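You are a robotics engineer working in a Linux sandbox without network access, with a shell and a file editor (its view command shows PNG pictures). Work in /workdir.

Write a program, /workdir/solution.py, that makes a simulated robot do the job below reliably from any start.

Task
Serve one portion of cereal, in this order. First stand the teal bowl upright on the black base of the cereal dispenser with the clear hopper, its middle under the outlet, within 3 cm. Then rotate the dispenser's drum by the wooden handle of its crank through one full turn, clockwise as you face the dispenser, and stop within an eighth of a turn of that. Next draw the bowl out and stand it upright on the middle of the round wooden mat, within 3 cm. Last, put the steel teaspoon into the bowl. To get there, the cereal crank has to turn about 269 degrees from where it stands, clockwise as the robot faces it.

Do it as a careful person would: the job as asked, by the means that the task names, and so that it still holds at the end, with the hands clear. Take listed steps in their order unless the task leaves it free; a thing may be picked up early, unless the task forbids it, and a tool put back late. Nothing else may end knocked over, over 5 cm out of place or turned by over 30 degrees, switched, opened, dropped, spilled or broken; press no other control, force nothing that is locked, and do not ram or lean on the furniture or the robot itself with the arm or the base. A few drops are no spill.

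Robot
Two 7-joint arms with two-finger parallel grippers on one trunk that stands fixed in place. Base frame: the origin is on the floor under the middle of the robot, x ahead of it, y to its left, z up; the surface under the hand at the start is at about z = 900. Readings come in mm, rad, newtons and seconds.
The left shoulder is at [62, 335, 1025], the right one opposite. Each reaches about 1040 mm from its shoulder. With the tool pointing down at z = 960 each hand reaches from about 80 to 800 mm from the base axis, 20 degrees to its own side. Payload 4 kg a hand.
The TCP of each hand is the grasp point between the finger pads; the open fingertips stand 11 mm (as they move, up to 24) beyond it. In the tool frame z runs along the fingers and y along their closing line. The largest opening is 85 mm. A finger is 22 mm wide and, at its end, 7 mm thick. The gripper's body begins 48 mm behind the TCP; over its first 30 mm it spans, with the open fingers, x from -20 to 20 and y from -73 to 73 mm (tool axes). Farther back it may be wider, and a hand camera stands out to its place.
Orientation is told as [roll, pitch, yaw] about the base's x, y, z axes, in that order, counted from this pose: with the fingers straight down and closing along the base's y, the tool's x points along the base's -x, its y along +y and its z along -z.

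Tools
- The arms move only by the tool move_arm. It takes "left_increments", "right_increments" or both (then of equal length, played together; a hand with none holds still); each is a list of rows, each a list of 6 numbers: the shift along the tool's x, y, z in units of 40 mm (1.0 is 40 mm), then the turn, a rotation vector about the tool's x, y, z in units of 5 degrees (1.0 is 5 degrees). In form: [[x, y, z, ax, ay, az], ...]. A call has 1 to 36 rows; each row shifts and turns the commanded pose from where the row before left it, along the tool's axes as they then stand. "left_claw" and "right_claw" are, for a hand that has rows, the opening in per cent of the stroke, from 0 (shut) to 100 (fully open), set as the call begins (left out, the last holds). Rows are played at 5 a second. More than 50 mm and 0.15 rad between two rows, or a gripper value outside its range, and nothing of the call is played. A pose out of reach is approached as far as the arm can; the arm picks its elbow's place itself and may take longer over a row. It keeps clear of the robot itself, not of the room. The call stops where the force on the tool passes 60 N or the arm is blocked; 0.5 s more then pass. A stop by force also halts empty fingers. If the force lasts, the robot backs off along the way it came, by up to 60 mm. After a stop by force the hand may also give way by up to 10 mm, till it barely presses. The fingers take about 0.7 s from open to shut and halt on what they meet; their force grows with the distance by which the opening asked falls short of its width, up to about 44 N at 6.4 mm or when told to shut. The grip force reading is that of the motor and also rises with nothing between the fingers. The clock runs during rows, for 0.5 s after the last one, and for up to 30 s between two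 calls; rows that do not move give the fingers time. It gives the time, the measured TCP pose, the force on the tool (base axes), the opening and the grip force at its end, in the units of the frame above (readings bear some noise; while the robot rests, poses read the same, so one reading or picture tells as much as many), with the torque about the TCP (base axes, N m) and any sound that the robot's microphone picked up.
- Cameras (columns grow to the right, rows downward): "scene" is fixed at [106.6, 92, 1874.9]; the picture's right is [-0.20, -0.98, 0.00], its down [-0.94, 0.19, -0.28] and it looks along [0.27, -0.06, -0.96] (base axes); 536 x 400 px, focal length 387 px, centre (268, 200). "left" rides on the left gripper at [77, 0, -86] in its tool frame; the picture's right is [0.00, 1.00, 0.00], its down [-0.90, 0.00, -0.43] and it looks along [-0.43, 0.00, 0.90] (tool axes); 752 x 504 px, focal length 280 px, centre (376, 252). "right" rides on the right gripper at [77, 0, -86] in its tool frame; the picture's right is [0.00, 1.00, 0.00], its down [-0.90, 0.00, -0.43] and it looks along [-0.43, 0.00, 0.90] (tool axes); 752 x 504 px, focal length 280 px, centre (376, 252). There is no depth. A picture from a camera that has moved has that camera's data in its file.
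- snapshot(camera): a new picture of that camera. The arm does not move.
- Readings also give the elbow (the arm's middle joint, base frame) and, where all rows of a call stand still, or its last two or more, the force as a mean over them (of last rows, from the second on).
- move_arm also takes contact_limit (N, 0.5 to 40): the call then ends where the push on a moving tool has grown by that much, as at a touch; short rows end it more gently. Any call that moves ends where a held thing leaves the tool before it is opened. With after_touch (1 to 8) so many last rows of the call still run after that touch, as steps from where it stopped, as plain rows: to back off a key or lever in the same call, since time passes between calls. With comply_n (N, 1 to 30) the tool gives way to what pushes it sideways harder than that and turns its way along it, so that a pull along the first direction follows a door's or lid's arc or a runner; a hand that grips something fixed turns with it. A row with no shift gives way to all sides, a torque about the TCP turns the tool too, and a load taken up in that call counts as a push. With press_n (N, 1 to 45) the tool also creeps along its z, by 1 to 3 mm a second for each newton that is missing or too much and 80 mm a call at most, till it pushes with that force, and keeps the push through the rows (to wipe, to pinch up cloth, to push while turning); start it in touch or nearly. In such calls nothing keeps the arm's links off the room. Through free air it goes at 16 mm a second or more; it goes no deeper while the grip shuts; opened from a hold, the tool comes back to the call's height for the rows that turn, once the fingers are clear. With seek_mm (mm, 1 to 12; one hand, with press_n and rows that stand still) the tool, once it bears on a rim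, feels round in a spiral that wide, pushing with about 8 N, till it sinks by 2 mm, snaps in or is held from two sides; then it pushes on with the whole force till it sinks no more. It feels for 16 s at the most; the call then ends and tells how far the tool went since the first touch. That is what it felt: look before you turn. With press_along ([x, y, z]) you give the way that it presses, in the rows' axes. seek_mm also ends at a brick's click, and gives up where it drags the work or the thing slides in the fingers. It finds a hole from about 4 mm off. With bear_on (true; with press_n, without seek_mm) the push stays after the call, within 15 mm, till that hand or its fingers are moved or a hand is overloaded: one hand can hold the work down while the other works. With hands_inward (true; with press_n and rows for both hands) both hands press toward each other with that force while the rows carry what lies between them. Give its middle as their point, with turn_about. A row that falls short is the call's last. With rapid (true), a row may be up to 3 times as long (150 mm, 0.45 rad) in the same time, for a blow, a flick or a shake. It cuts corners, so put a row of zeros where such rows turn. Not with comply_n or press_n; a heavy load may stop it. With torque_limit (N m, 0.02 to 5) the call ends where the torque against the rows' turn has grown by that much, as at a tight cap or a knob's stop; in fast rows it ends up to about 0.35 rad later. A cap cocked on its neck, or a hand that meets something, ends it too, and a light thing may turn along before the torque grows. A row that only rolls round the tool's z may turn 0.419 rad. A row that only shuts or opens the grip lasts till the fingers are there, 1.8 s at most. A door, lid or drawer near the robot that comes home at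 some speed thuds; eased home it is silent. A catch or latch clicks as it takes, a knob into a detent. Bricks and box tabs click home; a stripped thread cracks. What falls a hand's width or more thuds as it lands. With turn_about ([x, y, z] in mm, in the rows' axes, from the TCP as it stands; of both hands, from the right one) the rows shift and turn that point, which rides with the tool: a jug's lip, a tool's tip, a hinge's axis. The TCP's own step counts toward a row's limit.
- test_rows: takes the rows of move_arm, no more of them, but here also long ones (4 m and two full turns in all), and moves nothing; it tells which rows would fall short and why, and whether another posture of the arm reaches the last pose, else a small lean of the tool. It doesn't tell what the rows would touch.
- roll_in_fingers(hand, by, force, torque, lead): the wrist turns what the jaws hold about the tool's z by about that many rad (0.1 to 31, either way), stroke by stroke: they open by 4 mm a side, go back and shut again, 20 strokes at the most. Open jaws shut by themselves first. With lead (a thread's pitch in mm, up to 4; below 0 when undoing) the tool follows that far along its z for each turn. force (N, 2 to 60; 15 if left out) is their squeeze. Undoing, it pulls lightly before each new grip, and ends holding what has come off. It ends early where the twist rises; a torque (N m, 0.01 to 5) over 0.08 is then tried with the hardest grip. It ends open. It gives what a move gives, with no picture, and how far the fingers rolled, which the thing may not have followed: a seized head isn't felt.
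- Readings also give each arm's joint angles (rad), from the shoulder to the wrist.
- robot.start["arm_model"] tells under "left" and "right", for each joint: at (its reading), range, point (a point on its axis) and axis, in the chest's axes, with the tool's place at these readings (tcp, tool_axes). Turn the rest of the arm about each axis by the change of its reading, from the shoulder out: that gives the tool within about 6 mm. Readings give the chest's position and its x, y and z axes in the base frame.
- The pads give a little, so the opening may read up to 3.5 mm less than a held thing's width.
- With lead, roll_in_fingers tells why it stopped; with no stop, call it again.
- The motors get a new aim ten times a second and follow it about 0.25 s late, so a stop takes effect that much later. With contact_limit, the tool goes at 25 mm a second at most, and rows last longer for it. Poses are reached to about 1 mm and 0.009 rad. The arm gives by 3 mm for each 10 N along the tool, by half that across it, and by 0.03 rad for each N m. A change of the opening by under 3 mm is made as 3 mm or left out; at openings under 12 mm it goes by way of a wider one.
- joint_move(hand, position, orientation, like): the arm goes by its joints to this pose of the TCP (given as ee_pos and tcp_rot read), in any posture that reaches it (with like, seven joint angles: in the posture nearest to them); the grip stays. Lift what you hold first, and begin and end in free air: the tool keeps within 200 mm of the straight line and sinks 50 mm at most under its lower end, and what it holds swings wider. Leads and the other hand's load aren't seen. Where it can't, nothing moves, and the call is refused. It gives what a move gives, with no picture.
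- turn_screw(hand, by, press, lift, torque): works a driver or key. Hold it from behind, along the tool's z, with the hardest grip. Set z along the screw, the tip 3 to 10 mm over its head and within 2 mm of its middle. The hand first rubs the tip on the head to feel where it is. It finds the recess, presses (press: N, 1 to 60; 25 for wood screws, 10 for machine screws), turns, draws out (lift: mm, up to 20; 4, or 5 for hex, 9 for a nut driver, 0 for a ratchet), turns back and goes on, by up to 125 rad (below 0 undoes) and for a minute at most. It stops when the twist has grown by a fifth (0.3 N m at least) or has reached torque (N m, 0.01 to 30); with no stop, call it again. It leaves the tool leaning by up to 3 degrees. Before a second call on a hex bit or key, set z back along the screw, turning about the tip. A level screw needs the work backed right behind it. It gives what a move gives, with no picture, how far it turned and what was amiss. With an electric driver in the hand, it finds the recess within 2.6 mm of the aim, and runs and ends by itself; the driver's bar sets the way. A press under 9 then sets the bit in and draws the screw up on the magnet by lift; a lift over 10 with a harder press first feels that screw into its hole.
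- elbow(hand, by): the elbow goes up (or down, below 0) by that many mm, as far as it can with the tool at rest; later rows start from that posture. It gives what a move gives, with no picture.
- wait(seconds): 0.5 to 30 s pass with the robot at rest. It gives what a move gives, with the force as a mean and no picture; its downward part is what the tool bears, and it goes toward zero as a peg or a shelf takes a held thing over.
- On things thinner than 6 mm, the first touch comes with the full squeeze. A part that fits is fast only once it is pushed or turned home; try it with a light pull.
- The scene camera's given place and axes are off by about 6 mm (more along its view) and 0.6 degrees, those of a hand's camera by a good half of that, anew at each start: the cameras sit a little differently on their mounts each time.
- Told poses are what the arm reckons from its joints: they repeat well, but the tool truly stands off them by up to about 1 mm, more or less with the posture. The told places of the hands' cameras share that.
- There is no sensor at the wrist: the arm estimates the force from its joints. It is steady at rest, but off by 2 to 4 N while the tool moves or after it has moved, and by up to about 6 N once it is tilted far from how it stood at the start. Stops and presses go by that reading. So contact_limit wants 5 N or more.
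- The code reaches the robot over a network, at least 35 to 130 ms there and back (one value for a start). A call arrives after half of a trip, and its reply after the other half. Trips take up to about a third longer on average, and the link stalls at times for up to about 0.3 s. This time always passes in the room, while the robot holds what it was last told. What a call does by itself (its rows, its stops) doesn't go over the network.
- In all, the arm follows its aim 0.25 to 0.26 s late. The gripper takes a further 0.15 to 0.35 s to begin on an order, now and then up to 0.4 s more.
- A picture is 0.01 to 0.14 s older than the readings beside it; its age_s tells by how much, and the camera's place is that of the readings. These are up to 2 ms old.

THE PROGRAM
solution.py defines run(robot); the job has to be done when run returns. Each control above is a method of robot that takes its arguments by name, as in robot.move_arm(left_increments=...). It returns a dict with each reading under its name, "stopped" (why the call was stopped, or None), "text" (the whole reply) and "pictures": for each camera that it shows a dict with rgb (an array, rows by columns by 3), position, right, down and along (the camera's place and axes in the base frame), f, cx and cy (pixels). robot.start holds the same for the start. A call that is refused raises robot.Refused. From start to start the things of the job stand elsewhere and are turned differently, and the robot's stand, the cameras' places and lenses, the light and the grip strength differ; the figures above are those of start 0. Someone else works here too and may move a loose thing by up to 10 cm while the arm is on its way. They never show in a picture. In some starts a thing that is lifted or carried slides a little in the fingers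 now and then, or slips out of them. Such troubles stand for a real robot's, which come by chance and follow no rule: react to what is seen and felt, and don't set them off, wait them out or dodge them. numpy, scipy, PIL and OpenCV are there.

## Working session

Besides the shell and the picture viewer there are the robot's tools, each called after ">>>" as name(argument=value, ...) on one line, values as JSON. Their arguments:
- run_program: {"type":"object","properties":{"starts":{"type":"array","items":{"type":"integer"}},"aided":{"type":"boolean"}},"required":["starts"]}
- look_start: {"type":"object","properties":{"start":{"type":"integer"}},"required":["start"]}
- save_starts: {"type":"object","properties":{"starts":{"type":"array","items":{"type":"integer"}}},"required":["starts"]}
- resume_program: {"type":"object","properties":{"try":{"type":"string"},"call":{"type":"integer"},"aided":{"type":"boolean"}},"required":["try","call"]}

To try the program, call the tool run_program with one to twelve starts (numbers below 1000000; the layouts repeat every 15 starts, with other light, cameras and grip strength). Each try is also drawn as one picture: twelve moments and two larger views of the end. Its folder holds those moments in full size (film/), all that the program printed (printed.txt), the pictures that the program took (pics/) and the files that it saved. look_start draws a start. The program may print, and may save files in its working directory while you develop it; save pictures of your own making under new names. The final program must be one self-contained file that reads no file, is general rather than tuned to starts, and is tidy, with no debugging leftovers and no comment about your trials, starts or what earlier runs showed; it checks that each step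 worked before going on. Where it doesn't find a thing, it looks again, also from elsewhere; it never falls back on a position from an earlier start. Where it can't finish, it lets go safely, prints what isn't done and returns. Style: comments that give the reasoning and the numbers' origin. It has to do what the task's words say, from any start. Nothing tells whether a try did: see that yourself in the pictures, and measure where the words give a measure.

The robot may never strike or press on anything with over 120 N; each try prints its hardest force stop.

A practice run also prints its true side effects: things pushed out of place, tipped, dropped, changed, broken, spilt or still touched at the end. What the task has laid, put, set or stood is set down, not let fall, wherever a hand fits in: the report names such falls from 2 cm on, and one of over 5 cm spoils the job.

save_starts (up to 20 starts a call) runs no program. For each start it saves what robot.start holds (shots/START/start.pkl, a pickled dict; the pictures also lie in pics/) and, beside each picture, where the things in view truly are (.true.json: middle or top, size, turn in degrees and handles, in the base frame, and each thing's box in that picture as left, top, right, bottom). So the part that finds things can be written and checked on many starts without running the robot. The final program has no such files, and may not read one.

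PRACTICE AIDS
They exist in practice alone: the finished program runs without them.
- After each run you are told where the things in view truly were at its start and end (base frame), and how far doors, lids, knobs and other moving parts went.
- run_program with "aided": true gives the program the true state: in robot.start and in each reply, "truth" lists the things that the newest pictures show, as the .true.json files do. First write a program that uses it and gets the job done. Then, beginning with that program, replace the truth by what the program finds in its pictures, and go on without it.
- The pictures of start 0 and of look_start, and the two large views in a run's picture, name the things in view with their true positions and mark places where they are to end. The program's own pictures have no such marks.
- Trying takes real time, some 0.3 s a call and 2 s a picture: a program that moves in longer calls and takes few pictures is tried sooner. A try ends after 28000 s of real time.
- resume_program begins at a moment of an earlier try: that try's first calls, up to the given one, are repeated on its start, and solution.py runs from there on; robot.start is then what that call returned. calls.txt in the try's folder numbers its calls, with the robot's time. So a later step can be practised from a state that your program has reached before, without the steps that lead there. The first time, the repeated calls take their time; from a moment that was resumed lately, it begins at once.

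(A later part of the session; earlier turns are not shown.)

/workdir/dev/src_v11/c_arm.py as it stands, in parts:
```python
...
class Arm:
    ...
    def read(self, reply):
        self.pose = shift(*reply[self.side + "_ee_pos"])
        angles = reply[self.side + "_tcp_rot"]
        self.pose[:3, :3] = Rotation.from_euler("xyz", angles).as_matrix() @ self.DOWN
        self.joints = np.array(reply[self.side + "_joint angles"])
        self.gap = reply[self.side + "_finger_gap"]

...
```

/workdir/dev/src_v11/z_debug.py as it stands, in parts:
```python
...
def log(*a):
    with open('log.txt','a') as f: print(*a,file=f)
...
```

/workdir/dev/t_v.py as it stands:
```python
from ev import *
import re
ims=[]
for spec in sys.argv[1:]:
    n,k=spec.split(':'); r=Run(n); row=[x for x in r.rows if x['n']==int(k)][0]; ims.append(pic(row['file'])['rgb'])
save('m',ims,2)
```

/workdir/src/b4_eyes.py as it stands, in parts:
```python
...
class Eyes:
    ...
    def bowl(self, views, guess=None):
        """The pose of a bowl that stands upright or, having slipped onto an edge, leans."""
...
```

>>> run_program(starts=[102,103,104,105,106,107,108,109,110,111,112,113])

```text
start 102: the program ran to its end; ended at 388 s after 191 calls; force stops 0; side effects: none; picture: runs/016_start102/film.png
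truly, at the start (base frame, mm): cereal bowl middle [545.0, -147.0, 930.0], turned -58.0 degrees; spot under the cereal dispenser top [760.0, -161.0, 912.0], turned -90.0 degrees; cereal crank middle [688.0, -180.0, 1063.0], turned to 91.2 degrees (shut 0.0, open 360.0); trivet middle [517.0, 115.0, 905.0], turned -127.0 degrees; teaspoon middle [525.0, -328.0, 903.0], turned -98.0 degrees; crock spigot middle [619.0, -450.0, 1128.0], turned to 0.0 degrees (shut 0.0, open 70.0); dish brush middle [440.0, -501.0, 920.0], turned 90.0 degrees; sandwich press switch middle [639.0, 120.0, 928.0], turned to -7.0 degrees (shut -7.0, open 7.0)
truly, at the end (base frame, mm): cereal bowl middle [504.0, 113.0, 940.0], turned -100.0 degrees; spot under the cereal dispenser top [759.0, -160.0, 912.0], turned -91.0 degrees; cereal crank middle [688.0, -158.0, 1082.0], turned to 355.7 degrees (shut 0.0, open 360.0); trivet middle [517.0, 115.0, 905.0], turned -128.0 degrees; teaspoon middle [524.0, 91.0, 953.0], turned 131.0 degrees; crock spigot middle [619.0, -450.0, 1128.0], turned to 0.0 degrees (shut 0.0, open 70.0); measuring beaker middle [480.0, 399.0, 948.0], turned 90.0 degrees; dish brush middle [440.0, -501.0, 920.0], turned 90.0 degrees
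truly, parts that move: cereal crank turns from 0 (shut) to 360 (open) degrees: 91.2 at the start, 90.6 to 355.8 on the way, 355.7 at the end; crock spigot turns from 0 (shut) to 70 (open) degrees: 0 at the start, 0 to 0 on the way, 0 at the end; sandwich press switch turns from -7 (shut) to 7 (open) degrees: -7 at the start, -7 to -7 on the way, -7 at the end; sandwich press plate turns from 0 (shut) to 100 (open) degrees: -0 at the start, -0 to -0 on the way, -0 at the end; ice maker lid turns from 0 (shut) to 88 (open) degrees: -0 at the start, -0 to -0 on the way, -0 at the end; snack cupboard drawer slides from 0 (shut) to 406 (open) mm: 0 at the start, 0 to 0 on the way, 0 at the end; water cupboard drawer slides from 0 (shut) to 406 (open) mm: 0 at the start, 0 to 0 on the way, 0 at the end; corner garden louvre crank turns from 0 (shut) to 300 (open) degrees: 140 at the start, 140 to 140 on the way, 140 at the end
Done.

start 103: the program ran to its end; ended at 420 s after 202 calls; force stops 0; side effects: none; picture: runs/016_start103/film.png
truly, at the start (base frame, mm): cereal bowl middle [388.0, -30.0, 930.0], turned 43.0 degrees; spot under the cereal dispenser top [660.0, -20.0, 912.0], turned -90.0 degrees; cereal crank middle [588.0, -39.0, 1063.0], turned to 91.2 degrees (shut 0.0, open 360.0); trivet middle [378.0, 179.0, 905.0], turned 7.0 degrees; teaspoon middle [457.0, -213.0, 903.0], turned 107.0 degrees; crock spigot middle [519.0, -300.0, 1128.0], turned to 0.0 degrees (shut 0.0, open 70.0); dish brush middle [340.0, -360.0, 920.0], turned 90.0 degrees; water crock middle [649.0, -300.0, 1078.0], turned -90.0 degrees; sandwich press switch middle [539.0, 270.0, 928.0], turned to -7.0 degrees (shut -7.0, open 7.0); cereal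 dispenser middle [678.0, -20.0, 1080.0], turned -90.0 degrees; water cupboard drawer middle [509.0, -178.0, 771.0], slid to 0.0 (shut 0.0, open 406.0)
truly, at the end (base frame, mm): cereal bowl middle [378.0, 178.0, 940.0], turned 24.0 degrees; spot under the cereal dispenser top [660.0, -20.0, 912.0], turned -90.0 degrees; cereal crank middle [588.0, -19.0, 1082.0], turned to 358.0 degrees (shut 0.0, open 360.0); trivet middle [378.0, 179.0, 905.0], turned 7.0 degrees; teaspoon middle [380.0, 149.0, 952.0], turned 95.0 degrees; crock spigot middle [519.0, -300.0, 1128.0], turned to 0.0 degrees (shut 0.0, open 70.0); dish brush middle [340.0, -360.0, 920.0], turned 90.0 degrees; water crock middle [649.0, -300.0, 1078.0], turned -90.0 degrees; measuring beaker middle [380.0, 540.0, 948.0], turned 90.0 degrees
truly, parts that move: cereal crank turns from 0 (shut) to 360 (open) degrees: 91.2 at the start, 91.1 to 358 on the way, 358 at the end; crock spigot turns from 0 (shut) to 70 (open) degrees: 0 at the start, 0 to 0 on the way, 0 at the end; sandwich press switch turns from -7 (shut) to 7 (open) degrees: -7 at the start, -7 to -7 on the way, -7 at the end; water cupboard drawer slides from 0 (shut) to 406 (open) mm: 0 at the start, 0 to 0 on the way, 0 at the end; sandwich press plate turns from 0 (shut) to 100 (open) degrees: -0 at the start, -0 to -0 on the way, -0 at the end; door-side garden louvre crank turns from 0 (shut) to 300 (open) degrees: 140 at the start, 140 to 140 on the way, 140 at the end; door-side garden louvre first slat turns from 0 (shut) to 76 (open) degrees: 35 at the start, 35 to 35 on the way, 35 at the end; door-side garden louvre second slat turns from 0 (shut) to 76 (open) degrees: 35 at the start, 35 to 35 on the way, 35 at the end
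Done.

start 104: the program ran to its end; ended at 416 s after 195 calls; force stops 0; side effects: none; picture: runs/016_start104/film.png
truly, at the start (base frame, mm): cereal bowl middle [513.0, 53.0, 930.0], turned 83.0 degrees; spot under the cereal dispenser top [760.0, -53.0, 912.0], turned -90.0 degrees; cereal crank middle [688.0, -72.0, 1063.0], turned to 91.2 degrees (shut 0.0, open 360.0); trivet middle [510.0, 265.0, 905.0], turned -175.0 degrees; teaspoon middle [530.0, -407.0, 903.0], turned 107.0 degrees; crock spigot middle [619.0, -300.0, 1128.0], turned to 0.0 degrees (shut 0.0, open 70.0); dish brush middle [440.0, -393.0, 920.0], turned 90.0 degrees; sandwich press switch middle [639.0, 270.0, 928.0], turned to -7.0 degrees (shut -7.0, open 7.0)
truly, at the end (base frame, mm): cereal bowl middle [498.0, 265.0, 940.0], turned 70.0 degrees; spot under the cereal dispenser top [760.0, -53.0, 912.0], turned -90.0 degrees; cereal crank middle [688.0, -52.0, 1082.0], turned to 357.9 degrees (shut 0.0, open 360.0); trivet middle [510.0, 265.0, 905.0], turned -175.0 degrees; teaspoon middle [510.0, 242.0, 952.0], turned 116.0 degrees; crock spigot middle [619.0, -300.0, 1128.0], turned to 0.0 degrees (shut 0.0, open 70.0); dish brush middle [440.0, -393.0, 920.0], turned 90.0 degrees
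truly, parts that move: cereal crank turns from 0 (shut) to 360 (open) degrees: 91.2 at the start, 90 to 357.9 on the way, 357.9 at the end; crock spigot turns from 0 (shut) to 70 (open) degrees: 0 at the start, 0 to 0 on the way, 0 at the end; sandwich press switch turns from -7 (shut) to 7 (open) degrees: -7 at the start, -7 to -7 on the way, -7 at the end; sandwich press plate turns from 0 (shut) to 100 (open) degrees: -0 at the start, -0 to -0 on the way, -0 at the end; water cupboard drawer slides from 0 (shut) to 406 (open) mm: 0 at the start, 0 to 0 on the way, 0 at the end; door-side garden louvre crank turns from 0 (shut) to 300 (open) degrees: 140 at the start, 140 to 140 on the way, 140 at the end; snack cupboard drawer slides from 0 (shut) to 406 (open) mm: 0 at the start, 0 to 0 on the way, 0 at the end
Done.

start 105: the program ran to its end; ended at 393 s after 194 calls; force stops 0; side effects: none; picture: runs/016_start105/film.png
truly, at the start (base frame, mm): cereal bowl middle [310.0, 65.0, 930.0], turned 164.0 degrees; spot under the cereal dispenser top [609.0, 20.0, 912.0], turned -90.0 degrees; cereal crank middle [537.0, 2.0, 1063.0], turned to 91.2 degrees (shut 0.0, open 360.0); trivet middle [304.0, 263.0, 905.0], turned -12.0 degrees; teaspoon middle [372.0, -154.0, 903.0], turned -178.0 degrees; crock spigot middle [419.0, -300.0, 1128.0], turned to 0.0 degrees (shut 0.0, open 70.0); water crock middle [549.0, -300.0, 1078.0], turned -90.0 degrees; dish brush middle [289.0, -320.0, 920.0], turned 90.0 degrees; sandwich press switch middle [439.0, 270.0, 928.0], turned to -7.0 degrees (shut -7.0, open 7.0); cereal dispenser middle [626.0, 20.0, 1080.0], turned -90.0 degrees; sandwich press plate middle [553.0, 380.0, 993.0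], turned to -0.0 degrees (shut 0.0, open 100.0); water cupboard drawer middle [409.0, -177.0, 771.0], slid to 0.0 (shut 0.0, open 406.0); sandwich press middle [576.0, 380.0, 934.0], turned -90.0 degrees
truly, at the end (base frame, mm): cereal bowl middle [293.0, 263.0, 940.0], turned -178.0 degrees; spot under the cereal dispenser top [609.0, 20.0, 912.0], turned -90.0 degrees; cereal crank middle [537.0, 20.0, 1082.0], turned to 359.2 degrees (shut 0.0, open 360.0); trivet middle [304.0, 263.0, 905.0], turned -12.0 degrees; teaspoon middle [291.0, 238.0, 951.0], turned 85.0 degrees; crock spigot middle [419.0, -300.0, 1128.0], turned to 0.0 degrees (shut 0.0, open 70.0); water crock middle [549.0, -300.0, 1078.0], turned -90.0 degrees; dish brush middle [289.0, -320.0, 920.0], turned 90.0 degrees; sandwich press switch middle [439.0, 270.0, 928.0], turned to -7.0 degrees (shut -7.0, open 7.0); sandwich press plate middle [553.0, 380.0, 993.0], turned to -0.0 degrees (shut 0.0, open 100.0)
truly, parts that move: cereal crank turns from 0 (shut) to 360 (open) degrees: 91.2 at the start, 91.2 to 359.2 on the way, 359.2 at the end; crock spigot turns from 0 (shut) to 70 (open) degrees: 0 at the start, 0 to 0 on the way, 0 at the end; sandwich press switch turns from -7 (shut) to 7 (open) degrees: -7 at the start, -7 to -7 on the way, -7 at the end; sandwich press plate turns from 0 (shut) to 100 (open) degrees: -0 at the start, -0 to -0 on the way, -0 at the end; water cupboard drawer slides from 0 (shut) to 406 (open) mm: 0 at the start, 0 to 0 on the way, 0 at the end; door-side garden louvre first slat turns from 0 (shut) to 76 (open) degrees: 35 at the start, 35 to 35 on the way, 35 at the end; snack cupboard drawer slides from 0 (shut) to 406 (open) mm: 0 at the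 start, 0 to 0 on the way, 0 at the end; door-side garden louvre crank turns from 0 (shut) to 300 (open) degrees: 140 at the start, 140 to 140 on the way, 140 at the end
Done.

start 106: the program ran to its end; ended at 582 s after 253 calls; force stops 0; side effects: none; picture: runs/016_start106/film.png
truly, at the start (base frame, mm): cereal bowl middle [272.0, 15.0, 930.0], turned -175.0 degrees; spot under the cereal dispenser top [560.0, -36.0, 912.0], turned -90.0 degrees; cereal crank middle [488.0, -54.0, 1063.0], turned to 91.2 degrees (shut 0.0, open 360.0); trivet middle [288.0, 222.0, 905.0], turned -119.0 degrees; teaspoon middle [337.0, -135.0, 903.0], turned 1.0 degrees; cereal dispenser middle [578.0, -36.0, 1080.0], turned -90.0 degrees; water crock middle [549.0, -300.0, 1078.0], turned -90.0 degrees; sandwich press switch middle [439.0, 270.0, 928.0], turned to -7.0 degrees (shut -7.0, open 7.0); dish brush middle [240.0, -376.0, 920.0], turned 90.0 degrees; sandwich press plate middle [553.0, 380.0, 993.0], turned to -0.0 degrees (shut 0.0, open 100.0); sandwich press middle [576.0, 380.0, 934.0], turned -90.0 degrees
truly, at the end (base frame, mm): cereal bowl middle [288.0, 220.0, 940.0], turned 179.0 degrees; spot under the cereal dispenser top [560.0, -35.0, 912.0], turned -90.0 degrees; cereal crank middle [488.0, -35.0, 1082.0], turned to 360.3 degrees (shut 0.0, open 360.0); trivet middle [288.0, 222.0, 905.0], turned -119.0 degrees; teaspoon middle [288.0, 197.0, 951.0], turned 89.0 degrees; crock spigot middle [419.0, -300.0, 1128.0], turned to 0.0 degrees (shut 0.0, open 70.0); water crock middle [549.0, -300.0, 1078.0], turned -90.0 degrees; dish brush middle [240.0, -376.0, 920.0], turned 90.0 degrees; sandwich press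 plate middle [553.0, 380.0, 993.0], turned to -0.0 degrees (shut 0.0, open 100.0); measuring beaker middle [280.0, 524.0, 948.0], turned 90.0 degrees
truly, parts that move: cereal crank turns from 0 (shut) to 360 (open) degrees: 91.2 at the start, 90.5 to 360.4 on the way, 360.3 at the end; sandwich press switch turns from -7 (shut) to 7 (open) degrees: -7 at the start, -7 to -7 on the way, -7 at the end; sandwich press plate turns from 0 (shut) to 100 (open) degrees: -0 at the start, -0 to -0 on the way, -0 at the end; door-side garden louvre first slat turns from 0 (shut) to 76 (open) degrees: 35 at the start, 35 to 35 on the way, 35 at the end; crock spigot turns from 0 (shut) to 70 (open) degrees: 0 at the start, 0 to 0 on the way, 0 at the end; water cupboard drawer slides from 0 (shut) to 406 (open) mm: 0 at the start, 0 to 0 on the way, 0 at the end; door-side garden louvre second slat turns from 0 (shut) to 76 (open) degrees: 35 at the start, 35 to 35 on the way, 35 at the end; door-side garden louvre crank turns from 0 (shut) to 300 (open) degrees: 140 at the start, 140 to 140 on the way, 140 at the end
Trying to put the spoon into the bowl: the left arm was stopped (stopped in row 9 (left hand): the held thing left the tool).
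Done.

start 107: the program ran to its end; ended at 463 s after 204 calls; force stops 0; side effects: none; picture: runs/016_start107/film.png
truly, at the start (base frame, mm): cereal bowl middle [431.0, 20.0, 930.0], turned -113.0 degrees; spot under the cereal dispenser top [698.0, -80.0, 912.0], turned -90.0 degrees; cereal crank middle [626.0, -99.0, 1063.0], turned to 91.2 degrees (shut 0.0, open 360.0); trivet middle [406.0, 315.0, 905.0], turned 179.0 degrees; teaspoon middle [361.0, -224.0, 903.0], turned -14.0 degrees; crock spigot middle [519.0, -400.0, 1128.0], turned to 0.0 degrees (shut 0.0, open 70.0); sandwich press switch middle [539.0, 170.0, 928.0], turned to -7.0 degrees (shut -7.0, open 7.0); dish brush middle [378.0, -420.0, 920.0], turned 90.0 degrees; sandwich press plate middle [653.0, 280.0, 993.0], turned to -0.0 degrees (shut 0.0, open 100.0); water crock middle [649.0, -400.0, 1078.0], turned -90.0 degrees; cereal dispenser middle [716.0, -80.0, 1080.0], turned -90.0 degrees
truly, at the end (base frame, mm): cereal bowl middle [394.0, 318.0, 940.0], turned -116.0 degrees; spot under the cereal dispenser top [697.0, -79.0, 912.0], turned -90.0 degrees; cereal crank middle [625.0, -79.0, 1082.0], turned to 360.6 degrees (shut 0.0, open 360.0); trivet middle [406.0, 315.0, 905.0], turned 179.0 degrees; teaspoon middle [393.0, 292.0, 952.0], turned 90.0 degrees; crock spigot middle [519.0, -400.0, 1128.0], turned to 0.0 degrees (shut 0.0, open 70.0); dish brush middle [378.0, -420.0, 920.0], turned 90.0 degrees; measuring beaker middle [418.0, 480.0, 948.0], turned 90.0 degrees; water crock middle [649.0, -400.0, 1078.0], turned -90.0 degrees
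truly, parts that move: cereal crank turns from 0 (shut) to 360 (open) degrees: 91.2 at the start, 91 to 360.6 on the way, 360.6 at the end; crock spigot turns from 0 (shut) to 70 (open) degrees: 0 at the start, 0 to 0 on the way, 0 at the end; sandwich press switch turns from -7 (shut) to 7 (open) degrees: -7 at the start, -7 to -7 on the way, -7 at the end; sandwich press plate turns from 0 (shut) to 100 (open) degrees: -0 at the start, -0 to -0 on the way, -0 at the end; snack cupboard drawer slides from 0 (shut) to 406 (open) mm: 0 at the start, 0 to 0 on the way, 0 at the end; water cupboard drawer slides from 0 (shut) to 406 (open) mm: 0 at the start, 0 to 0 on the way, 0 at the end; door-side garden louvre second slat turns from 0 (shut) to 76 (open) degrees: 35 at the start, 35 to 35 on the way, 35 at the end; door-side garden louvre first slat turns from 0 (shut) to 76 (open) degrees: 35 at the start, 35 to 35 on the way, 35 at the end
Done.

start 108: the program ran to its end; ended at 450 s after 201 calls; force stops 0; side effects: none; picture: runs/016_start108/film.png
truly, at the start (base frame, mm): cereal bowl middle [532.0, -49.0, 930.0], turned 93.0 degrees; spot under the cereal dispenser top [742.0, -80.0, 912.0], turned -90.0 degrees; cereal crank middle [670.0, -99.0, 1063.0], turned to 91.2 degrees (shut 0.0, open 360.0); trivet middle [418.0, 142.0, 905.0], turned -64.0 degrees; teaspoon middle [581.0, -233.0, 903.0], turned 160.0 degrees; crock spigot middle [569.0, -400.0, 1128.0], turned to 0.0 degrees (shut 0.0, open 70.0); dish brush middle [422.0, -420.0, 920.0], turned 90.0 degrees; sandwich press switch middle [589.0, 170.0, 928.0], turned to -7.0 degrees (shut -7.0, open 7.0); water crock middle [699.0, -400.0, 1078.0], turned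 -90.0 degrees; sandwich press plate middle [703.0, 280.0, 993.0], turned to -0.0 degrees (shut 0.0, open 100.0); cereal dispenser middle [760.0, -80.0, 1080.0], turned -90.0 degrees; water cupboard drawer middle [559.0, -278.0, 771.0], slid to 0.0 (shut 0.0, open 406.0); measuring beaker middle [462.0, 480.0, 948.0], turned 90.0 degrees
truly, at the end (base frame, mm): cereal bowl middle [419.0, 143.0, 940.0], turned 110.0 degrees; spot under the cereal dispenser top [742.0, -80.0, 912.0], turned -90.0 degrees; cereal crank middle [670.0, -79.0, 1082.0], turned to 358.6 degrees (shut 0.0, open 360.0); trivet middle [418.0, 142.0, 905.0], turned -64.0 degrees; teaspoon middle [440.0, 130.0, 951.0], turned 147.0 degrees; crock spigot middle [569.0, -400.0, 1128.0], turned to 0.0 degrees (shut 0.0, open 70.0); dish brush middle [422.0, -420.0, 920.0], turned 90.0 degrees; measuring beaker middle [462.0, 480.0, 948.0], turned 90.0 degrees
truly, parts that move: cereal crank turns from 0 (shut) to 360 (open) degrees: 91.2 at the start, 90.8 to 358.6 on the way, 358.6 at the end; crock spigot turns from 0 (shut) to 70 (open) degrees: 0 at the start, 0 to 0 on the way, 0 at the end; sandwich press switch turns from -7 (shut) to 7 (open) degrees: -7 at the start, -7 to -7 on the way, -7 at the end; sandwich press plate turns from 0 (shut) to 100 (open) degrees: -0 at the start, -0 to -0 on the way, -0 at the end; water cupboard drawer slides from 0 (shut) to 406 (open) mm: 0 at the start, 0 to 0 on the way, 0 at the end; door-side garden louvre second slat turns from 0 (shut) to 76 (open) degrees: 35 at the start, 35 to 35 on the way, 35 at the end; door-side garden louvre first slat turns from 0 (shut) to 76 (open) degrees: 35 at the start, 35 to 35 on the way, 35 at the end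; snack cupboard drawer slides from 0 (shut) to 406 (open) mm: 0 at the start, 0 to 0 on the way, 0 at the end
Done.

start 109: the program ran to its end; ended at 445 s after 205 calls; force stops 0; side effects: none; picture: runs/016_start109/film.png
truly, at the start (base frame, mm): cereal bowl middle [432.0, -82.0, 930.0], turned -3.0 degrees; spot under the cereal dispenser top [710.0, -84.0, 912.0], turned -90.0 degrees; cereal crank middle [638.0, -102.0, 1063.0], turned to 91.2 degrees (shut 0.0, open 360.0); trivet middle [415.0, 152.0, 905.0], turned -125.0 degrees; teaspoon middle [686.0, -251.0, 903.0], turned 148.0 degrees; crock spigot middle [569.0, -450.0, 1128.0], turned to 0.0 degrees (shut 0.0, open 70.0); dish brush middle [390.0, -424.0, 920.0], turned 90.0 degrees; sandwich press switch middle [589.0, 120.0, 928.0], turned to -7.0 degrees (shut -7.0, open 7.0); water crock middle [699.0, -450.0, 1078.0], turned -90.0 degrees; cereal dispenser middle [728.0, -84.0, 1080.0], turned -90.0 degrees; sandwich press plate middle [703.0, 230.0, 993.0], turned to -0.0 degrees (shut 0.0, open 100.0); water cupboard drawer middle [559.0, -327.0, 771.0], slid to 0.0 (shut 0.0, open 406.0)
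truly, at the end (base frame, mm): cereal bowl middle [413.0, 150.0, 940.0], turned 15.0 degrees; spot under the cereal dispenser top [710.0, -84.0, 912.0], turned -90.0 degrees; cereal crank middle [638.0, -82.0, 1082.0], turned to 354.9 degrees (shut 0.0, open 360.0); trivet middle [415.0, 152.0, 905.0], turned -125.0 degrees; teaspoon middle [417.0, 124.0, 952.0], turned 95.0 degrees; crock spigot middle [569.0, -450.0, 1128.0], turned to 0.0 degrees (shut 0.0, open 70.0); dish brush middle [390.0, -424.0, 920.0], turned 90.0 degrees; measuring beaker middle [430.0, 476.0, 948.0], turned 90.0 degrees
truly, parts that move: cereal crank turns from 0 (shut) to 360 (open) degrees: 91.2 at the start, 91.2 to 354.9 on the way, 354.9 at the end; crock spigot turns from 0 (shut) to 70 (open) degrees: 0 at the start, 0 to 0 on the way, 0 at the end; sandwich press switch turns from -7 (shut) to 7 (open) degrees: -7 at the start, -7 to -7 on the way, -7 at the end; sandwich press plate turns from 0 (shut) to 100 (open) degrees: -0 at the start, -0 to -0 on the way, -0 at the end; water cupboard drawer slides from 0 (shut) to 406 (open) mm: 0 at the start, 0 to 0 on the way, 0 at the end; snack cupboard drawer slides from 0 (shut) to 406 (open) mm: 0 at the start, 0 to 0 on the way, 0 at the end; door-side garden louvre third slat turns from 0 (shut) to 76 (open) degrees: 35 at the start, 35 to 35 on the way, 35 at the end; ice maker button slides from 0 (shut) to 4 (open) mm: -0 at the start, -0 to -0 on the way, -0 at the end
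Done.

start 110: the program ran to its end; ended at 500 s after 228 calls; force stops 0; side effects: none; picture: runs/016_start110/film.png
truly, at the start (base frame, mm): cereal bowl middle [285.0, 70.0, 930.0], turned -122.0 degrees; spot under the cereal dispenser top [597.0, -80.0, 912.0], turned -90.0 degrees; cereal crank middle [525.0, -99.0, 1063.0], turned to 91.2 degrees (shut 0.0, open 360.0); trivet middle [281.0, 315.0, 905.0], turned -67.0 degrees; teaspoon middle [240.0, -193.0, 903.0], turned 58.0 degrees; crock spigot middle [419.0, -400.0, 1128.0], turned to 0.0 degrees (shut 0.0, open 70.0); water crock middle [549.0, -400.0, 1078.0], turned -90.0 degrees; sandwich press switch middle [439.0, 170.0, 928.0], turned to -7.0 degrees (shut -7.0, open 7.0); sandwich press plate middle [553.0, 280.0, 993.0], turned to -0.0 degrees (shut 0.0, open 100.0); cereal dispenser middle [615.0, -80.0, 1080.0], turned -90.0 degrees; dish brush middle [277.0, -420.0, 920.0], turned 90.0 degrees; sandwich press middle [576.0, 280.0, 934.0], turned -90.0 degrees; water cupboard drawer middle [409.0, -278.0, 771.0], slid to 0.0 (shut 0.0, open 406.0); measuring beaker middle [317.0, 480.0, 948.0], turned 90.0 degrees
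truly, at the end (base frame, mm): cereal bowl middle [281.0, 311.0, 940.0], turned -104.0 degrees; spot under the cereal dispenser top [597.0, -80.0, 912.0], turned -90.0 degrees; cereal crank middle [525.0, -78.0, 1082.0], turned to 353.8 degrees (shut 0.0, open 360.0); trivet middle [281.0, 315.0, 905.0], turned -67.0 degrees; teaspoon middle [282.0, 282.0, 953.0], turned 92.0 degrees; crock spigot middle [419.0, -400.0, 1128.0], turned to 0.0 degrees (shut 0.0, open 70.0); water crock middle [549.0, -400.0, 1078.0], turned -90.0 degrees; sandwich press plate middle [553.0, 280.0, 993.0], turned to -0.0 degrees (shut 0.0, open 100.0); dish brush middle [277.0, -420.0, 920.0], turned 90.0 degrees; measuring beaker middle [317.0, 480.0, 948.0], turned 90.0 degrees; sandwich press switch middle [439.0, 170.0, 928.0], turned to -7.0 degrees (shut -7.0, open 7.0)
truly, parts that move: cereal crank turns from 0 (shut) to 360 (open) degrees: 91.2 at the start, 90.6 to 353.8 on the way, 353.8 at the end; crock spigot turns from 0 (shut) to 70 (open) degrees: 0 at the start, 0 to 0 on the way, 0 at the end; sandwich press switch turns from -7 (shut) to 7 (open) degrees: -7 at the start, -7 to -7 on the way, -7 at the end; sandwich press plate turns from 0 (shut) to 100 (open) degrees: -0 at the start, -0 to -0 on the way, -0 at the end; water cupboard drawer slides from 0 (shut) to 406 (open) mm: 0 at the start, 0 to 0 on the way, 0 at the end; door-side garden louvre crank turns from 0 (shut) to 300 (open) degrees: 140 at the start, 140 to 140 on the way, 140 at the end; door-side garden louvre second slat turns from 0 (shut) to 76 (open) degrees: 35 at the start, 35 to 35 on the way, 35 at the end; door-side garden louvre first slat turns from 0 (shut) to 76 (open) degrees: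 35 at the start, 35 to 35 on the way, 35 at the end
Done.

start 111: the program ran to its end; ended at 471 s after 212 calls; force stops 0; side effects: none; picture: runs/016_start111/film.png
truly, at the start (base frame, mm): cereal bowl middle [576.0, 21.0, 930.0], turned -47.0 degrees; spot under the cereal dispenser top [783.0, -151.0, 912.0], turned -135.0 degrees; cereal crank middle [719.0, -113.0, 1063.0], turned to 91.2 degrees (shut 0.0, open 360.0); trivet middle [711.0, 136.0, 905.0], turned -39.0 degrees; teaspoon middle [517.0, -137.0, 903.0], turned 31.0 degrees; crock spigot middle [508.0, -226.0, 1128.0], turned to 0.0 degrees (shut 0.0, open 70.0); water crock middle [600.0, -317.0, 1078.0], turned -135.0 degrees; dish brush middle [316.0, -165.0, 920.0], turned 45.0 degrees; cereal dispenser middle [795.0, -163.0, 1080.0], turned -135.0 degrees
truly, at the end (base frame, mm): cereal bowl middle [710.0, 137.0, 940.0], turned -82.0 degrees; spot under the cereal dispenser top [783.0, -150.0, 912.0], turned -135.0 degrees; cereal crank middle [733.0, -99.0, 1082.0], turned to 357.9 degrees (shut 0.0, open 360.0); trivet middle [711.0, 136.0, 905.0], turned -39.0 degrees; teaspoon middle [693.0, 120.0, 950.0], turned 49.0 degrees; crock spigot middle [508.0, -226.0, 1128.0], turned to 0.0 degrees (shut 0.0, open 70.0); water crock middle [600.0, -317.0, 1078.0], turned -135.0 degrees; dish brush middle [316.0, -165.0, 920.0], turned 45.0 degrees
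truly, parts that move: cereal crank turns from 0 (shut) to 360 (open) degrees: 91.2 at the start, 90.5 to 357.9 on the way, 357.9 at the end; crock spigot turns from 0 (shut) to 70 (open) degrees: 0 at the start, 0 to 0 on the way, 0 at the end; left code dial turns from 0 (shut) to 300 (open) degrees: 0 at the start, 0 to 0 on the way, 0 at the end; sandwich press switch turns from -7 (shut) to 7 (open) degrees: -7 at the start, -7 to -7 on the way, -7 at the end; water cupboard drawer slides from 0 (shut) to 406 (open) mm: 0 at the start, 0 to 0 on the way, 0 at the end; door-side garden louvre crank turns from 0 (shut) to 300 (open) degrees: 140 at the start, 140 to 140 on the way, 140 at the end; sandwich press plate turns from 0 (shut) to 100 (open) degrees: -0 at the start, -0 to -0 on the way, -0 at the end; key box door turns from 0 (shut) to 110 (open) degrees: 0 at the start, 0 to 0 on the way, 0 at the end
Done.

start 112: the program ran to its end; ended at 528 s after 232 calls; force stops 0; side effects: none; picture: runs/016_start112/film.png
truly, at the start (base frame, mm): cereal bowl middle [356.0, 48.0, 930.0], turned 0.0 degrees; spot under the cereal dispenser top [660.0, -146.0, 912.0], turned -90.0 degrees; cereal crank middle [588.0, -165.0, 1063.0], turned to 91.2 degrees (shut 0.0, open 360.0); trivet middle [399.0, 274.0, 905.0], turned -78.0 degrees; teaspoon middle [328.0, -206.0, 903.0], turned 79.0 degrees; crock spigot middle [519.0, -500.0, 1128.0], turned to 0.0 degrees (shut 0.0, open 70.0); cereal dispenser middle [678.0, -146.0, 1080.0], turned -90.0 degrees; sandwich press switch middle [539.0, 70.0, 928.0], turned to -7.0 degrees (shut -7.0, open 7.0); dish brush middle [340.0, -486.0, 920.0], turned 90.0 degrees; sandwich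 press plate middle [653.0, 180.0, 993.0], turned to -0.0 degrees (shut 0.0, open 100.0); measuring beaker middle [380.0, 414.0, 948.0], turned 90.0 degrees; water crock middle [649.0, -500.0, 1078.0], turned -90.0 degrees; sandwich press middle [676.0, 180.0, 934.0], turned -90.0 degrees; water cupboard drawer middle [509.0, -378.0, 771.0], slid to 0.0 (shut 0.0, open 406.0)
truly, at the end (base frame, mm): cereal bowl middle [391.0, 275.0, 940.0], turned 19.0 degrees; spot under the cereal dispenser top [660.0, -145.0, 912.0], turned -90.0 degrees; cereal crank middle [588.0, -143.0, 1082.0], turned to 356.6 degrees (shut 0.0, open 360.0); trivet middle [399.0, 274.0, 905.0], turned -78.0 degrees; teaspoon middle [387.0, 248.0, 952.0], turned 84.0 degrees; crock spigot middle [519.0, -500.0, 1128.0], turned to 0.0 degrees (shut 0.0, open 70.0); measuring beaker middle [380.0, 414.0, 948.0], turned 90.0 degrees; dish brush middle [340.0, -486.0, 920.0], turned 90.0 degrees; ice maker lid middle [553.0, 600.0, 1146.0], turned to -0.0 degrees (shut 0.0, open 88.0)
truly, parts that move: cereal crank turns from 0 (shut) to 360 (open) degrees: 91.2 at the start, 90.5 to 356.7 on the way, 356.6 at the end; crock spigot turns from 0 (shut) to 70 (open) degrees: 0 at the start, 0 to 0 on the way, 0 at the end; sandwich press switch turns from -7 (shut) to 7 (open) degrees: -7 at the start, -7 to -7 on the way, -7 at the end; sandwich press plate turns from 0 (shut) to 100 (open) degrees: -0 at the start, -0 to -0 on the way, -0 at the end; water cupboard drawer slides from 0 (shut) to 406 (open) mm: 0 at the start, 0 to 0 on the way, 0 at the end; ice maker button slides from 0 (shut) to 4 (open) mm: -0 at the start, -0 to -0 on the way, -0 at the end; ice maker lid turns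 from 0 (shut) to 88 (open) degrees: -0 at the start, -0 to -0 on the way, -0 at the end; door-side garden louvre first slat turns from 0 (shut) to 76 (open) degrees: 35 at the start, 35 to 35 on the way, 35 at the end
Done.

start 113: the program ran to its end; ended at 1520 s after 600 calls; force stops 0; side effects: teaspoon on the floor; trivet was pushed out of place; teaspoon was dropped, not set down; teaspoon was let fall 87 cm into its place; picture: runs/016_start113/film.png
truly, at the start (base frame, mm): cereal bowl middle [343.0, -101.0, 930.0], turned -138.0 degrees; spot under the cereal dispenser top [610.0, -158.0, 912.0], turned -90.0 degrees; cereal crank middle [538.0, -176.0, 1063.0], turned to 91.2 degrees (shut 0.0, open 360.0); trivet middle [314.0, 189.0, 905.0], turned 26.0 degrees; teaspoon middle [397.0, -269.0, 903.0], turned -6.0 degrees; crock spigot middle [469.0, -450.0, 1128.0], turned to 0.0 degrees (shut 0.0, open 70.0); sandwich press switch middle [489.0, 120.0, 928.0], turned to -7.0 degrees (shut -7.0, open 7.0); cereal dispenser middle [628.0, -158.0, 1080.0], turned -90.0 degrees; dish brush middle [290.0, -498.0, 920.0], turned 90.0 degrees; water crock middle [599.0, -450.0, 1078.0], turned -90.0 degrees; sandwich press plate middle [603.0, 230.0, 993.0], turned to -0.0 degrees (shut 0.0, open 100.0); sandwich press middle [626.0, 230.0, 934.0], turned -90.0 degrees; water cupboard drawer middle [459.0, -327.0, 771.0], slid to 0.0 (shut 0.0, open 406.0)
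truly, at the end (base frame, mm): cereal bowl middle [277.0, 291.0, 940.0], turned -131.0 degrees; spot under the cereal dispenser top [610.0, -158.0, 912.0], turned -90.0 degrees; cereal crank middle [538.0, -158.0, 1082.0], turned to 361.8 degrees (shut 0.0, open 360.0); trivet middle [277.0, 295.0, 905.0], turned 30.0 degrees; crock spigot middle [469.0, -450.0, 1128.0], turned to 0.0 degrees (shut 0.0, open 70.0); measuring beaker middle [330.0, 402.0, 948.0], turned 90.0 degrees; water crock middle [599.0, -450.0, 1078.0], turned -90.0 degrees; dish brush middle [290.0, -498.0, 920.0], turned 90.0 degrees; sandwich press plate middle [603.0, 230.0, 993.0], turned to -0.0 degrees (shut 0.0, open 100.0); ice maker lid middle [503.0, 650.0, 1146.0], turned to -0.0 degrees (shut 0.0, open 88.0); sandwich press switch middle [489.0, 120.0, 928.0], turned to -7.0 degrees (shut -7.0, open 7.0)
truly, parts that move: cereal crank turns from 0 (shut) to 360 (open) degrees: 91.2 at the start, 91 to 361.8 on the way, 361.8 at the end; crock spigot turns from 0 (shut) to 70 (open) degrees: 0 at the start, 0 to 0 on the way, 0 at the end; sandwich press switch turns from -7 (shut) to 7 (open) degrees: -7 at the start, -7 to -7 on the way, -7 at the end; sandwich press plate turns from 0 (shut) to 100 (open) degrees: -0 at the start, -0 to -0 on the way, -0 at the end; water cupboard drawer slides from 0 (shut) to 406 (open) mm: 0 at the start, 0 to 0 on the way, 0 at the end; ice maker lid turns from 0 (shut) to 88 (open) degrees: -0 at the start, -0 to -0 on the way, -0 at the end; ice maker button slides from 0 (shut) to 4 (open) mm: -0 at the start, -0 to -0 on the way, -0 at the end; door-side garden louvre second slat turns from 0 (shut) to 76 (open) degrees: 35 at the start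, 35 to 35 on the way, 35 at the end
Trying to stand the bowl on the mat: the bowl stands 116 mm from the mat's middle and leans 1 degrees.
Trying to put the spoon into the bowl: the left arm was stopped (stopped in row 14 (left hand): the held thing left the tool).
Trying to put the spoon into the bowl: the left arm was stopped (stopped in row 3 (left hand): the held thing left the tool).
Trying to put the spoon into the bowl: the spoon is not where it was seen.
Trying to put the spoon into the bowl: the spoon is not where it was seen.
Trying to put the spoon into the bowl: the spoon is not where it was seen.
Trying to put the spoon into the bowl: the spoon is not where it was seen.
Trying to put the spoon into the bowl: no way was found that the arms can go.
Trying to put the spoon into the bowl: the spoon is nowhere to be seen.
Trying to put the spoon into the bowl: the spoon is not where it was seen.
Trying to put the spoon into the bowl: the spoon is not where it was seen.
Trying to put the spoon into the bowl: the spoon is not where it was seen.
Trying to put the spoon into the bowl: the spoon is not where it was seen.
Trying to put the spoon into the bowl: no way was found that the arms can go.
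Trying to put the spoon into the bowl: the spoon is nowhere to be seen.
Not done: put the spoon into the bowl; leave the crank at its full turn.
```

```bash
cd /workdir; L=runs/016_start113/log.txt; a=$(grep -n "STEP stand the bowl on the mat" $L | head -1 | cut -d: -f1); b=$(grep -n "left the tool" $L | tail -1 | cut -d: -f1); sed -n "${a},$((b+3))p" $L | sed 's/ real [0-9]*//; s/ q \[[^]]*\]//' | grep -v "joint_move\|^way \|snap\|^fit teal\|^fit dark\| test \|begin swing" | awk '!/^fit wood/ || ++n%3==0' | cut -c1-150
```

```text
STEP stand the bowl on the mat
130 move_arm begin fingers right t 281.1 [447.9, -80.7, 1033.8] F [0.1, -0.6, 0.7] gap 30.1  
131 move_arm move_bowl begin right t 282.9 [480.7, -111.8, 1032.9] F [0.5, -0.3, -0.2] gap 30.1  
133 move_arm move_bowl grasp_bowl right t 284.3 [505.5, -124.6, 1000.2] F [0.8, -0.4, 0.6] gap 30.1  
135 move_arm move_bowl grasp_bowl right t 287.2 [535.1, -132.7, 966.9] F [0.4, 0.6, 0.7] gap 30.1  
136 move_arm grasp_bowl fingers right t 290.3 [535.1, -132.9, 967.3] F [0.4, 0.3, 0.4] gap 3.6  
137 move_arm bowl_onto_mat move_bowl right t 291.6 [524.2, -130.1, 965.0] F [0.7, 0.9, 0.1] gap 3.6  
held [ 594.6 -158.7  954. ] 15.200883941394912
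139 move_arm bowl_onto_mat move_bowl right t 295.6 [353.6, -130.4, 966.5] F [-1.6, 0.5, 1.5] gap 3.6  
144 move_arm bowl_onto_mat move_bowl right t 301.3 [241.6, 185.0, 979.7] F [0.5, -1.0, -0.3] gap 3.2  
held [311.8 192.  939.2] 6.997932841549051
146 move_arm bowl_onto_mat move_bowl right t 302.6 [240.3, 186.5, 979.4] F [-0.2, -0.4, -0.9] gap 3.6  
147 move_arm move_bowl set_down right t 304.2 [239.0, 186.1, 974.0] F [0.4, -0.9, -1.5] gap 3.2  stopped in row 5 (right hand): the force on the tool 
148 move_arm set_down fingers right t 306.5 [240.0, 186.3, 974.3] F [-0.2, -1.0, 0.2] gap 30.1  
149 move_arm bowl_onto_mat move_bowl right t 307.6 [244.3, 185.8, 967.0] F [0.1, -0.1, 0.3] gap 30.1  
150 move_arm move_bowl withdraw right t 309.0 [228.0, 185.7, 1001.4] F [0.1, 0.7, 0.1] gap 30.1  
fit wood [138.] [0.96] [ 4.03 -4.33]
check the mat's middle [319.1 183.8 897.9] [276.  291.7 910. ] 116 1.1
TROUBLE the bowl stands 116 mm from the mat's middle and leans 1 degrees
STEP stand the bowl on the mat
dispenser [ 613.6 -158.1  900. ] [ 1.3 -5.2]
186 move_arm begin fingers left t 362.4 [265.3, 91.5, 1077.2] F [-0.2, 0.8, 0.0] gap 30.4  
188 move_arm move_bowl grasp_bowl left t 364.3 [274.5, 108.5, 998.4] F [-0.4, -0.9, 1.3] gap 30.4  
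190 move_arm move_bowl grasp_bowl left t 367.2 [284.5, 125.8, 958.0] F [-1.0, -0.8, 1.1] gap 30.4  
191 move_arm grasp_bowl fingers left t 369.6 [284.5, 125.9, 958.2] F [-0.9, -0.1, 1.9] gap 2.9  
192 move_arm bowl_onto_mat move_bowl left t 371.1 [284.6, 124.4, 977.7] F [-1.0, 0.5, -2.6] gap 2.9  
held [320.5 183.9 947.5] 1.866200731994717
197 move_arm bowl_onto_mat move_bowl left t 374.0 [243.1, 230.7, 979.1] F [-0.5, 0.5, -1.8] gap 2.9  
held [277.8 291.6 949.5] 1.8286823226041207
199 move_arm bowl_onto_mat move_bowl left t 375.2 [242.3, 229.7, 975.4] F [0.1, 0.9, -0.5] gap 2.9  
200 move_arm move_bowl set_down left t 376.7 [242.2, 229.6, 969.9] F [-0.2, 0.3, -0.5] gap 2.9  stopped in row 5 (left hand): the force on the tool ch
201 move_arm set_down fingers left t 379.0 [242.1, 229.6, 970.0] F [-0.5, 0.4, 1.3] gap 30.1  
202 move_arm bowl_onto_mat move_bowl left t 379.8 [242.8, 231.4, 967.3] F [-0.7, 1.3, 0.9] gap 30.1  
203 move_arm move_bowl withdraw left t 381.2 [235.4, 217.7, 1001.2] F [0.3, 0.3, -0.6] gap 30.1  
fit wood [2.] [0.02] [ 0.4  -3.65]
check the mat's middle [276.2 286.9 908.2] [276.  291.6 910. ] 5 1.6
STEP put the spoon into the bowl
candidates (1.26, [398.0, -270.0], True) (0.64, [504.0, -261.0], True) (0.52, [451.0, -334.0], True)
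231 move_arm begin fingers left t 456.7 [358.3, -267.5, 1031.3] F [-0.9, 0.3, 0.4] gap 26.8  
serve left [[-224, -107, 175], [-286, 291, 285]]
spoon near 1.200367529658016 [3.  1.4] [ 395.1 -268.9  900. ]
233 move_arm serve_spoon aim_at_spoon left t 458.5 [379.2, -267.6, 975.8] F [-0.9, -1.0, 1.2] gap 26.8  
spoon near 1.3397077654983243 [-1.  0.] [ 396.1 -269.   900. ]
235 move_arm move_spoon grasp_spoon left t 461.5 [380.5, -267.6, 934.5] F [-1.2, -1.0, 0.7] gap 26.8  
236 move_arm move_spoon grasp_spoon left t 464.0 [380.5, -267.7, 925.9] F [-1.2, -0.6, 2.4] gap 26.8  stopped in row 10 (left hand): the force on the 
touch -0.4868663677311815
237 move_arm move_spoon grasp_spoon left t 464.9 [380.4, -267.7, 925.8] F [-1.1, -0.7, 3.8] gap 26.8  
238 move_arm grasp_spoon fingers left t 467.2 [380.5, -267.5, 926.3] F [-1.1, -0.4, 4.7] gap 9.5  
239 move_arm move_spoon go left t 469.6 [380.6, -267.2, 970.1] F [-1.7, -0.6, -0.6] gap 9.5  
240 move_arm move_spoon go left t 472.8 [339.0, 13.0, 971.6] F [0.3, -0.1, -0.4] gap 0.0  stopped in row 14 (left hand): the held thing left the tool;
241 move_arm move_spoon fingers left t 474.9 [339.1, 13.1, 971.7] F [0.2, 0.3, -0.5] gap 20.0  
242 move_arm move_spoon withdraw left t 476.2 [335.2, -1.5, 1006.3] F [-0.3, -0.2, -0.5] gap 20.0  
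TROUBLE the left arm was stopped (stopped in row 14 (left hand): the held thing left the tool)
STEP put the spoon into the bowl
check the mat's middle [277.7 292.  908. ] [276.  291.6 910. ] 2 1.8
stripe 0.47070584
fallen 0.57101697 [350. -20. 900.] -114.00000000000001
candidates (1.52, [350.0, -21.0], True) (0.9, [350.0, -20.0], False) (0.75, [386.0, 77.0], True)
270 move_arm begin fingers left t 559.5 [346.4, -26.4, 1033.4] F [-0.5, 0.0, 1.1] gap 28.1  
serve left [[-264, 138, -120], [-328, 290, -91]]
spoon near 1.4501262288090202 [-2.  -3.4] [349.8 -18.9 900. ]
272 move_arm serve_spoon aim_at_spoon left t 561.4 [347.6, -24.1, 974.7] F [-1.9, -1.1, 0.8] gap 28.1  
spoon near 1.6035069635858203 [-0.  0.] [349.8 -18.9 900. ]
274 move_arm move_spoon grasp_spoon left t 564.3 [346.9, -24.3, 932.0] F [-0.8, -0.9, 1.3] gap 28.1  
275 move_arm move_spoon grasp_spoon left t 566.4 [346.5, -24.7, 923.5] F [-0.4, -0.8, 1.9] gap 28.1  stopped in row 8 (left hand): the force on the to
touch -0.48767231047497717
276 move_arm move_spoon grasp_spoon left t 567.4 [347.0, -24.5, 923.5] F [-2.0, -1.2, 3.8] gap 28.1  
277 move_arm grasp_spoon fingers left t 569.5 [347.2, -24.6, 923.9] F [-1.6, -0.9, 4.7] gap 9.5  
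278 move_arm move_spoon go left t 571.8 [346.7, -24.2, 967.4] F [-0.5, -0.2, -1.5] gap 9.5  
279 move_arm move_spoon go left t 574.4 [279.0, 125.0, 969.0] F [-0.1, -2.1, 0.1] gap 9.5  
283 move_arm move_spoon go left t 575.5 [279.0, 125.0, 986.6] F [-0.9, -1.0, -0.2] gap 0.0  stopped in row 3 (left hand): the held thing left the tool
284 move_arm move_spoon fingers left t 577.8 [279.3, 125.1, 986.6] F [-0.6, -1.1, -0.4] gap 20.0   heard=thud
285 move_arm move_spoon withdraw left t 579.1 [278.6, 124.6, 1024.9] F [-0.8, -1.3, -0.8] gap 20.0  
TROUBLE the left arm was stopped (stopped in row 3 (left hand): the held thing left the tool)
STEP put the spoon into the bowl
```

View /workdir/runs/016_start113/film.png

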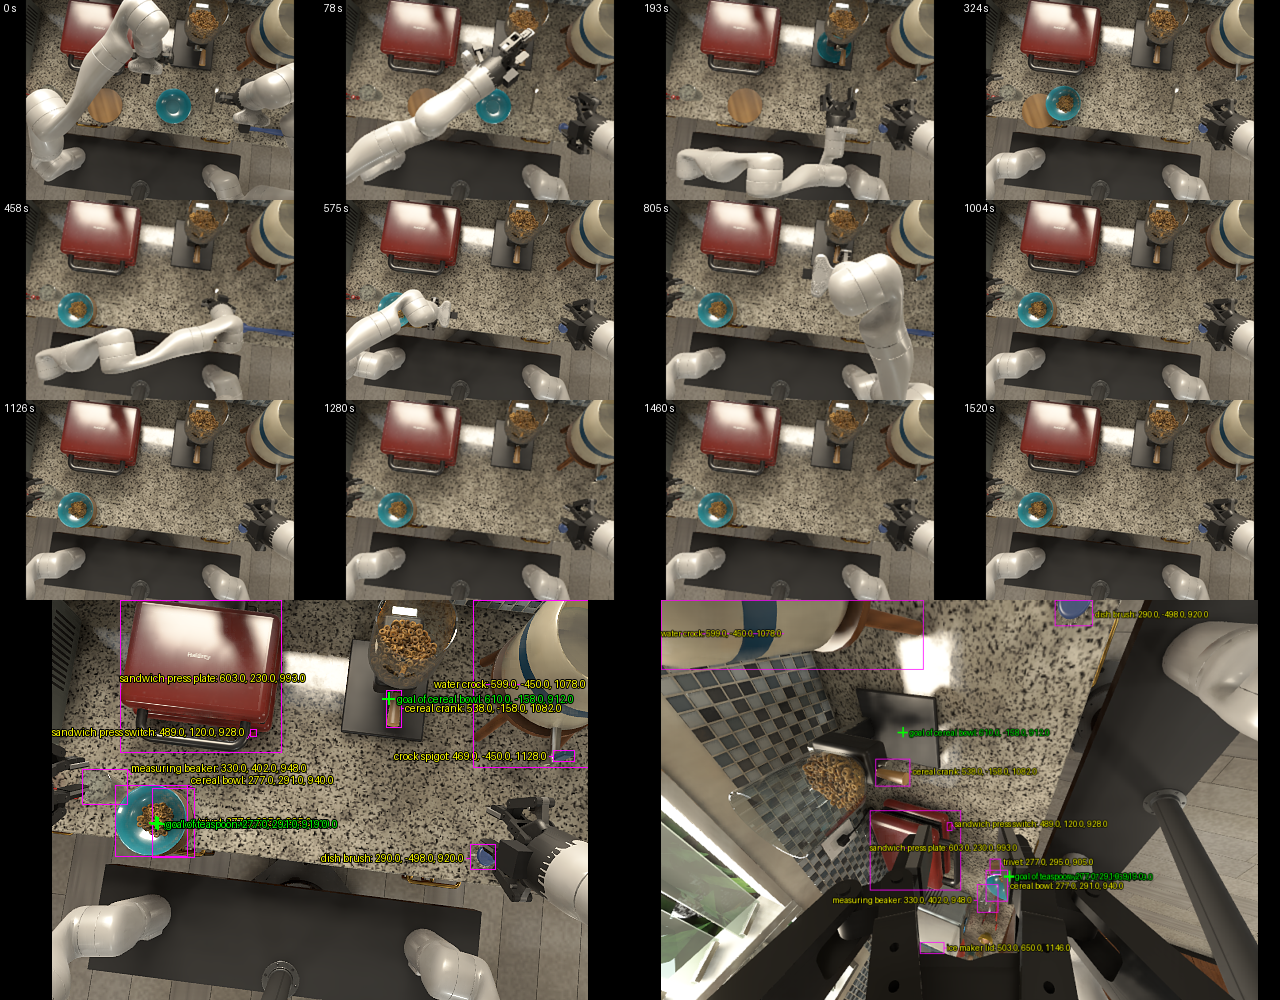

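```bash
cd /workdir; L=runs/016_start113/log.txt; sed -n '/^139 move_arm/,/^145 snap/p' $L | cut -c1-120 | grep -v move_arm; cat > dev/t_held.py <<'E'
import glob,re,numpy as np,sys
for d in sorted(sum((glob.glob(f'/workdir/runs/{k}_*') for k in sys.argv[1:]),[])):
    L=open(d+'/log.txt').read().split('\n'); out=[]; pos=None
    for i,l in enumerate(L):
        m=re.match(r'(\d+) move_arm (\w+) (\w+) \w+ t \S+ real \d+ \[(.*?)\] F.* gap (\S+)',l)
        if m:
            pos=np.array(eval(m[4])); gap=float(m[5])
            if m[2]=='grasp_bowl' and m[3]=='fingers': out.append('|')
        if 'snap' in l and pos is not None and 1<gap<8 and L[i-1].split()[1:2]==['move_arm']:
            h=[x for x in L[i+1:i+3] if x.startswith('held')]
            if h:
                c=np.array(h[0].split('[')[1].split(']')[0].split(),float); out.append('%.0f/%.0f'%(c[2]-900,float(h[0].split()[-1])))
            else: out.append('NONE')
    print(d[-6:].strip('art'),' '.join(out))
E
python dev/t_held.py 015 016; grep -c "bowl.*left the tool\|slipped out" runs/009*/log.txt | tr '\n' ' ' | sed 's/runs.009_start//g; s/.log.txt//g'
```

```text
140 snap right
fit teal [0.] [0.] [ 0.    0.    0.01 -0.    0.    0.  ]
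141 snap left
142 snap right
143 snap scene
fit wood [163.] [0.95] [ 1.39 -0.88]
145 snap right
100 | 48/0 56/15 56/17 | 55/16 58/16 51/1 52/1
101 | 50/0 57/16 58/16 | 57/16 55/15 49/1
90 | 50/1 57/17 57/16 | 56/15 58/16 50/1
91 | 50/1 57/16 58/17 | 52/14 58/17 50/1
92 | 47/1 58/16 57/16 | 56/15 57/16 49/1 52/0
93 | 49/1 57/16 57/17 | 54/15 58/15 50/0
94 | 48/1 57/15 58/17 | 57/16 56/16 52/0
95 | 50/1 58/16 57/17 | 53/15 53/16 48/2 50/0
96 | 49/1 58/16 56/16 | 56/16 56/16 50/1
97 | 49/1 58/16 55/17 | 57/16 56/17 52/2 51/1
98 | 49/2 57/16 59/17 | 56/16 57/16 49/0
99 | 55/15 58/17 | 53/14 58/16 | 56/16 57/17 49/2
102 | 48/1 58/16 56/17 | 53/14 58/17 49/1
103 | 49/1 58/16 57/17 | 56/16 56/16 50/1
104 | 49/3 56/16 57/17 | 57/16 56/16 52/1
105 | 49/0 57/16 57/17 | 54/16 57/16 52/1
106 | 48/2 57/16 56/16 | 52/14 58/19 49/2
107 | 46/1 55/15 57/17 | 58/16 56/16 49/1 50/1
108 | 47/1 58/16 58/17 | 54/14 58/16 49/0
109 | 51/1 57/16 56/17 | 56/16 57/15 49/0
110 | 49/1 57/16 57/16 | 56/17 58/16 50/1 50/0
111 | 50/1 56/15 57/17 | 56/15 55/16 51/1
112 | 50/1 57/16 57/17 | 54/15 57/16 50/1 52/1
113 | 48/1 57/16 58/17 | 54/15 NONE 39/7 | 48/2 50/2
46:0 47:1 48:0 49:0 50:0 51:0 52:0 53:0 54:0 55:0 57:0 58:0 
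```

```bash
cd /workdir/dev; python t_v.py 016_start113:138 016_start113:140 016_start113:145 016_start113:141; python - <<'E'
import cv2
i=cv2.imread('/workdir/pics/m.png'); cv2.imwrite('/workdir/pics/m.png',cv2.resize(i,None,fx=.7,fy=.7,interpolation=cv2.INTER_AREA))
E
```

```text
(no output)
```

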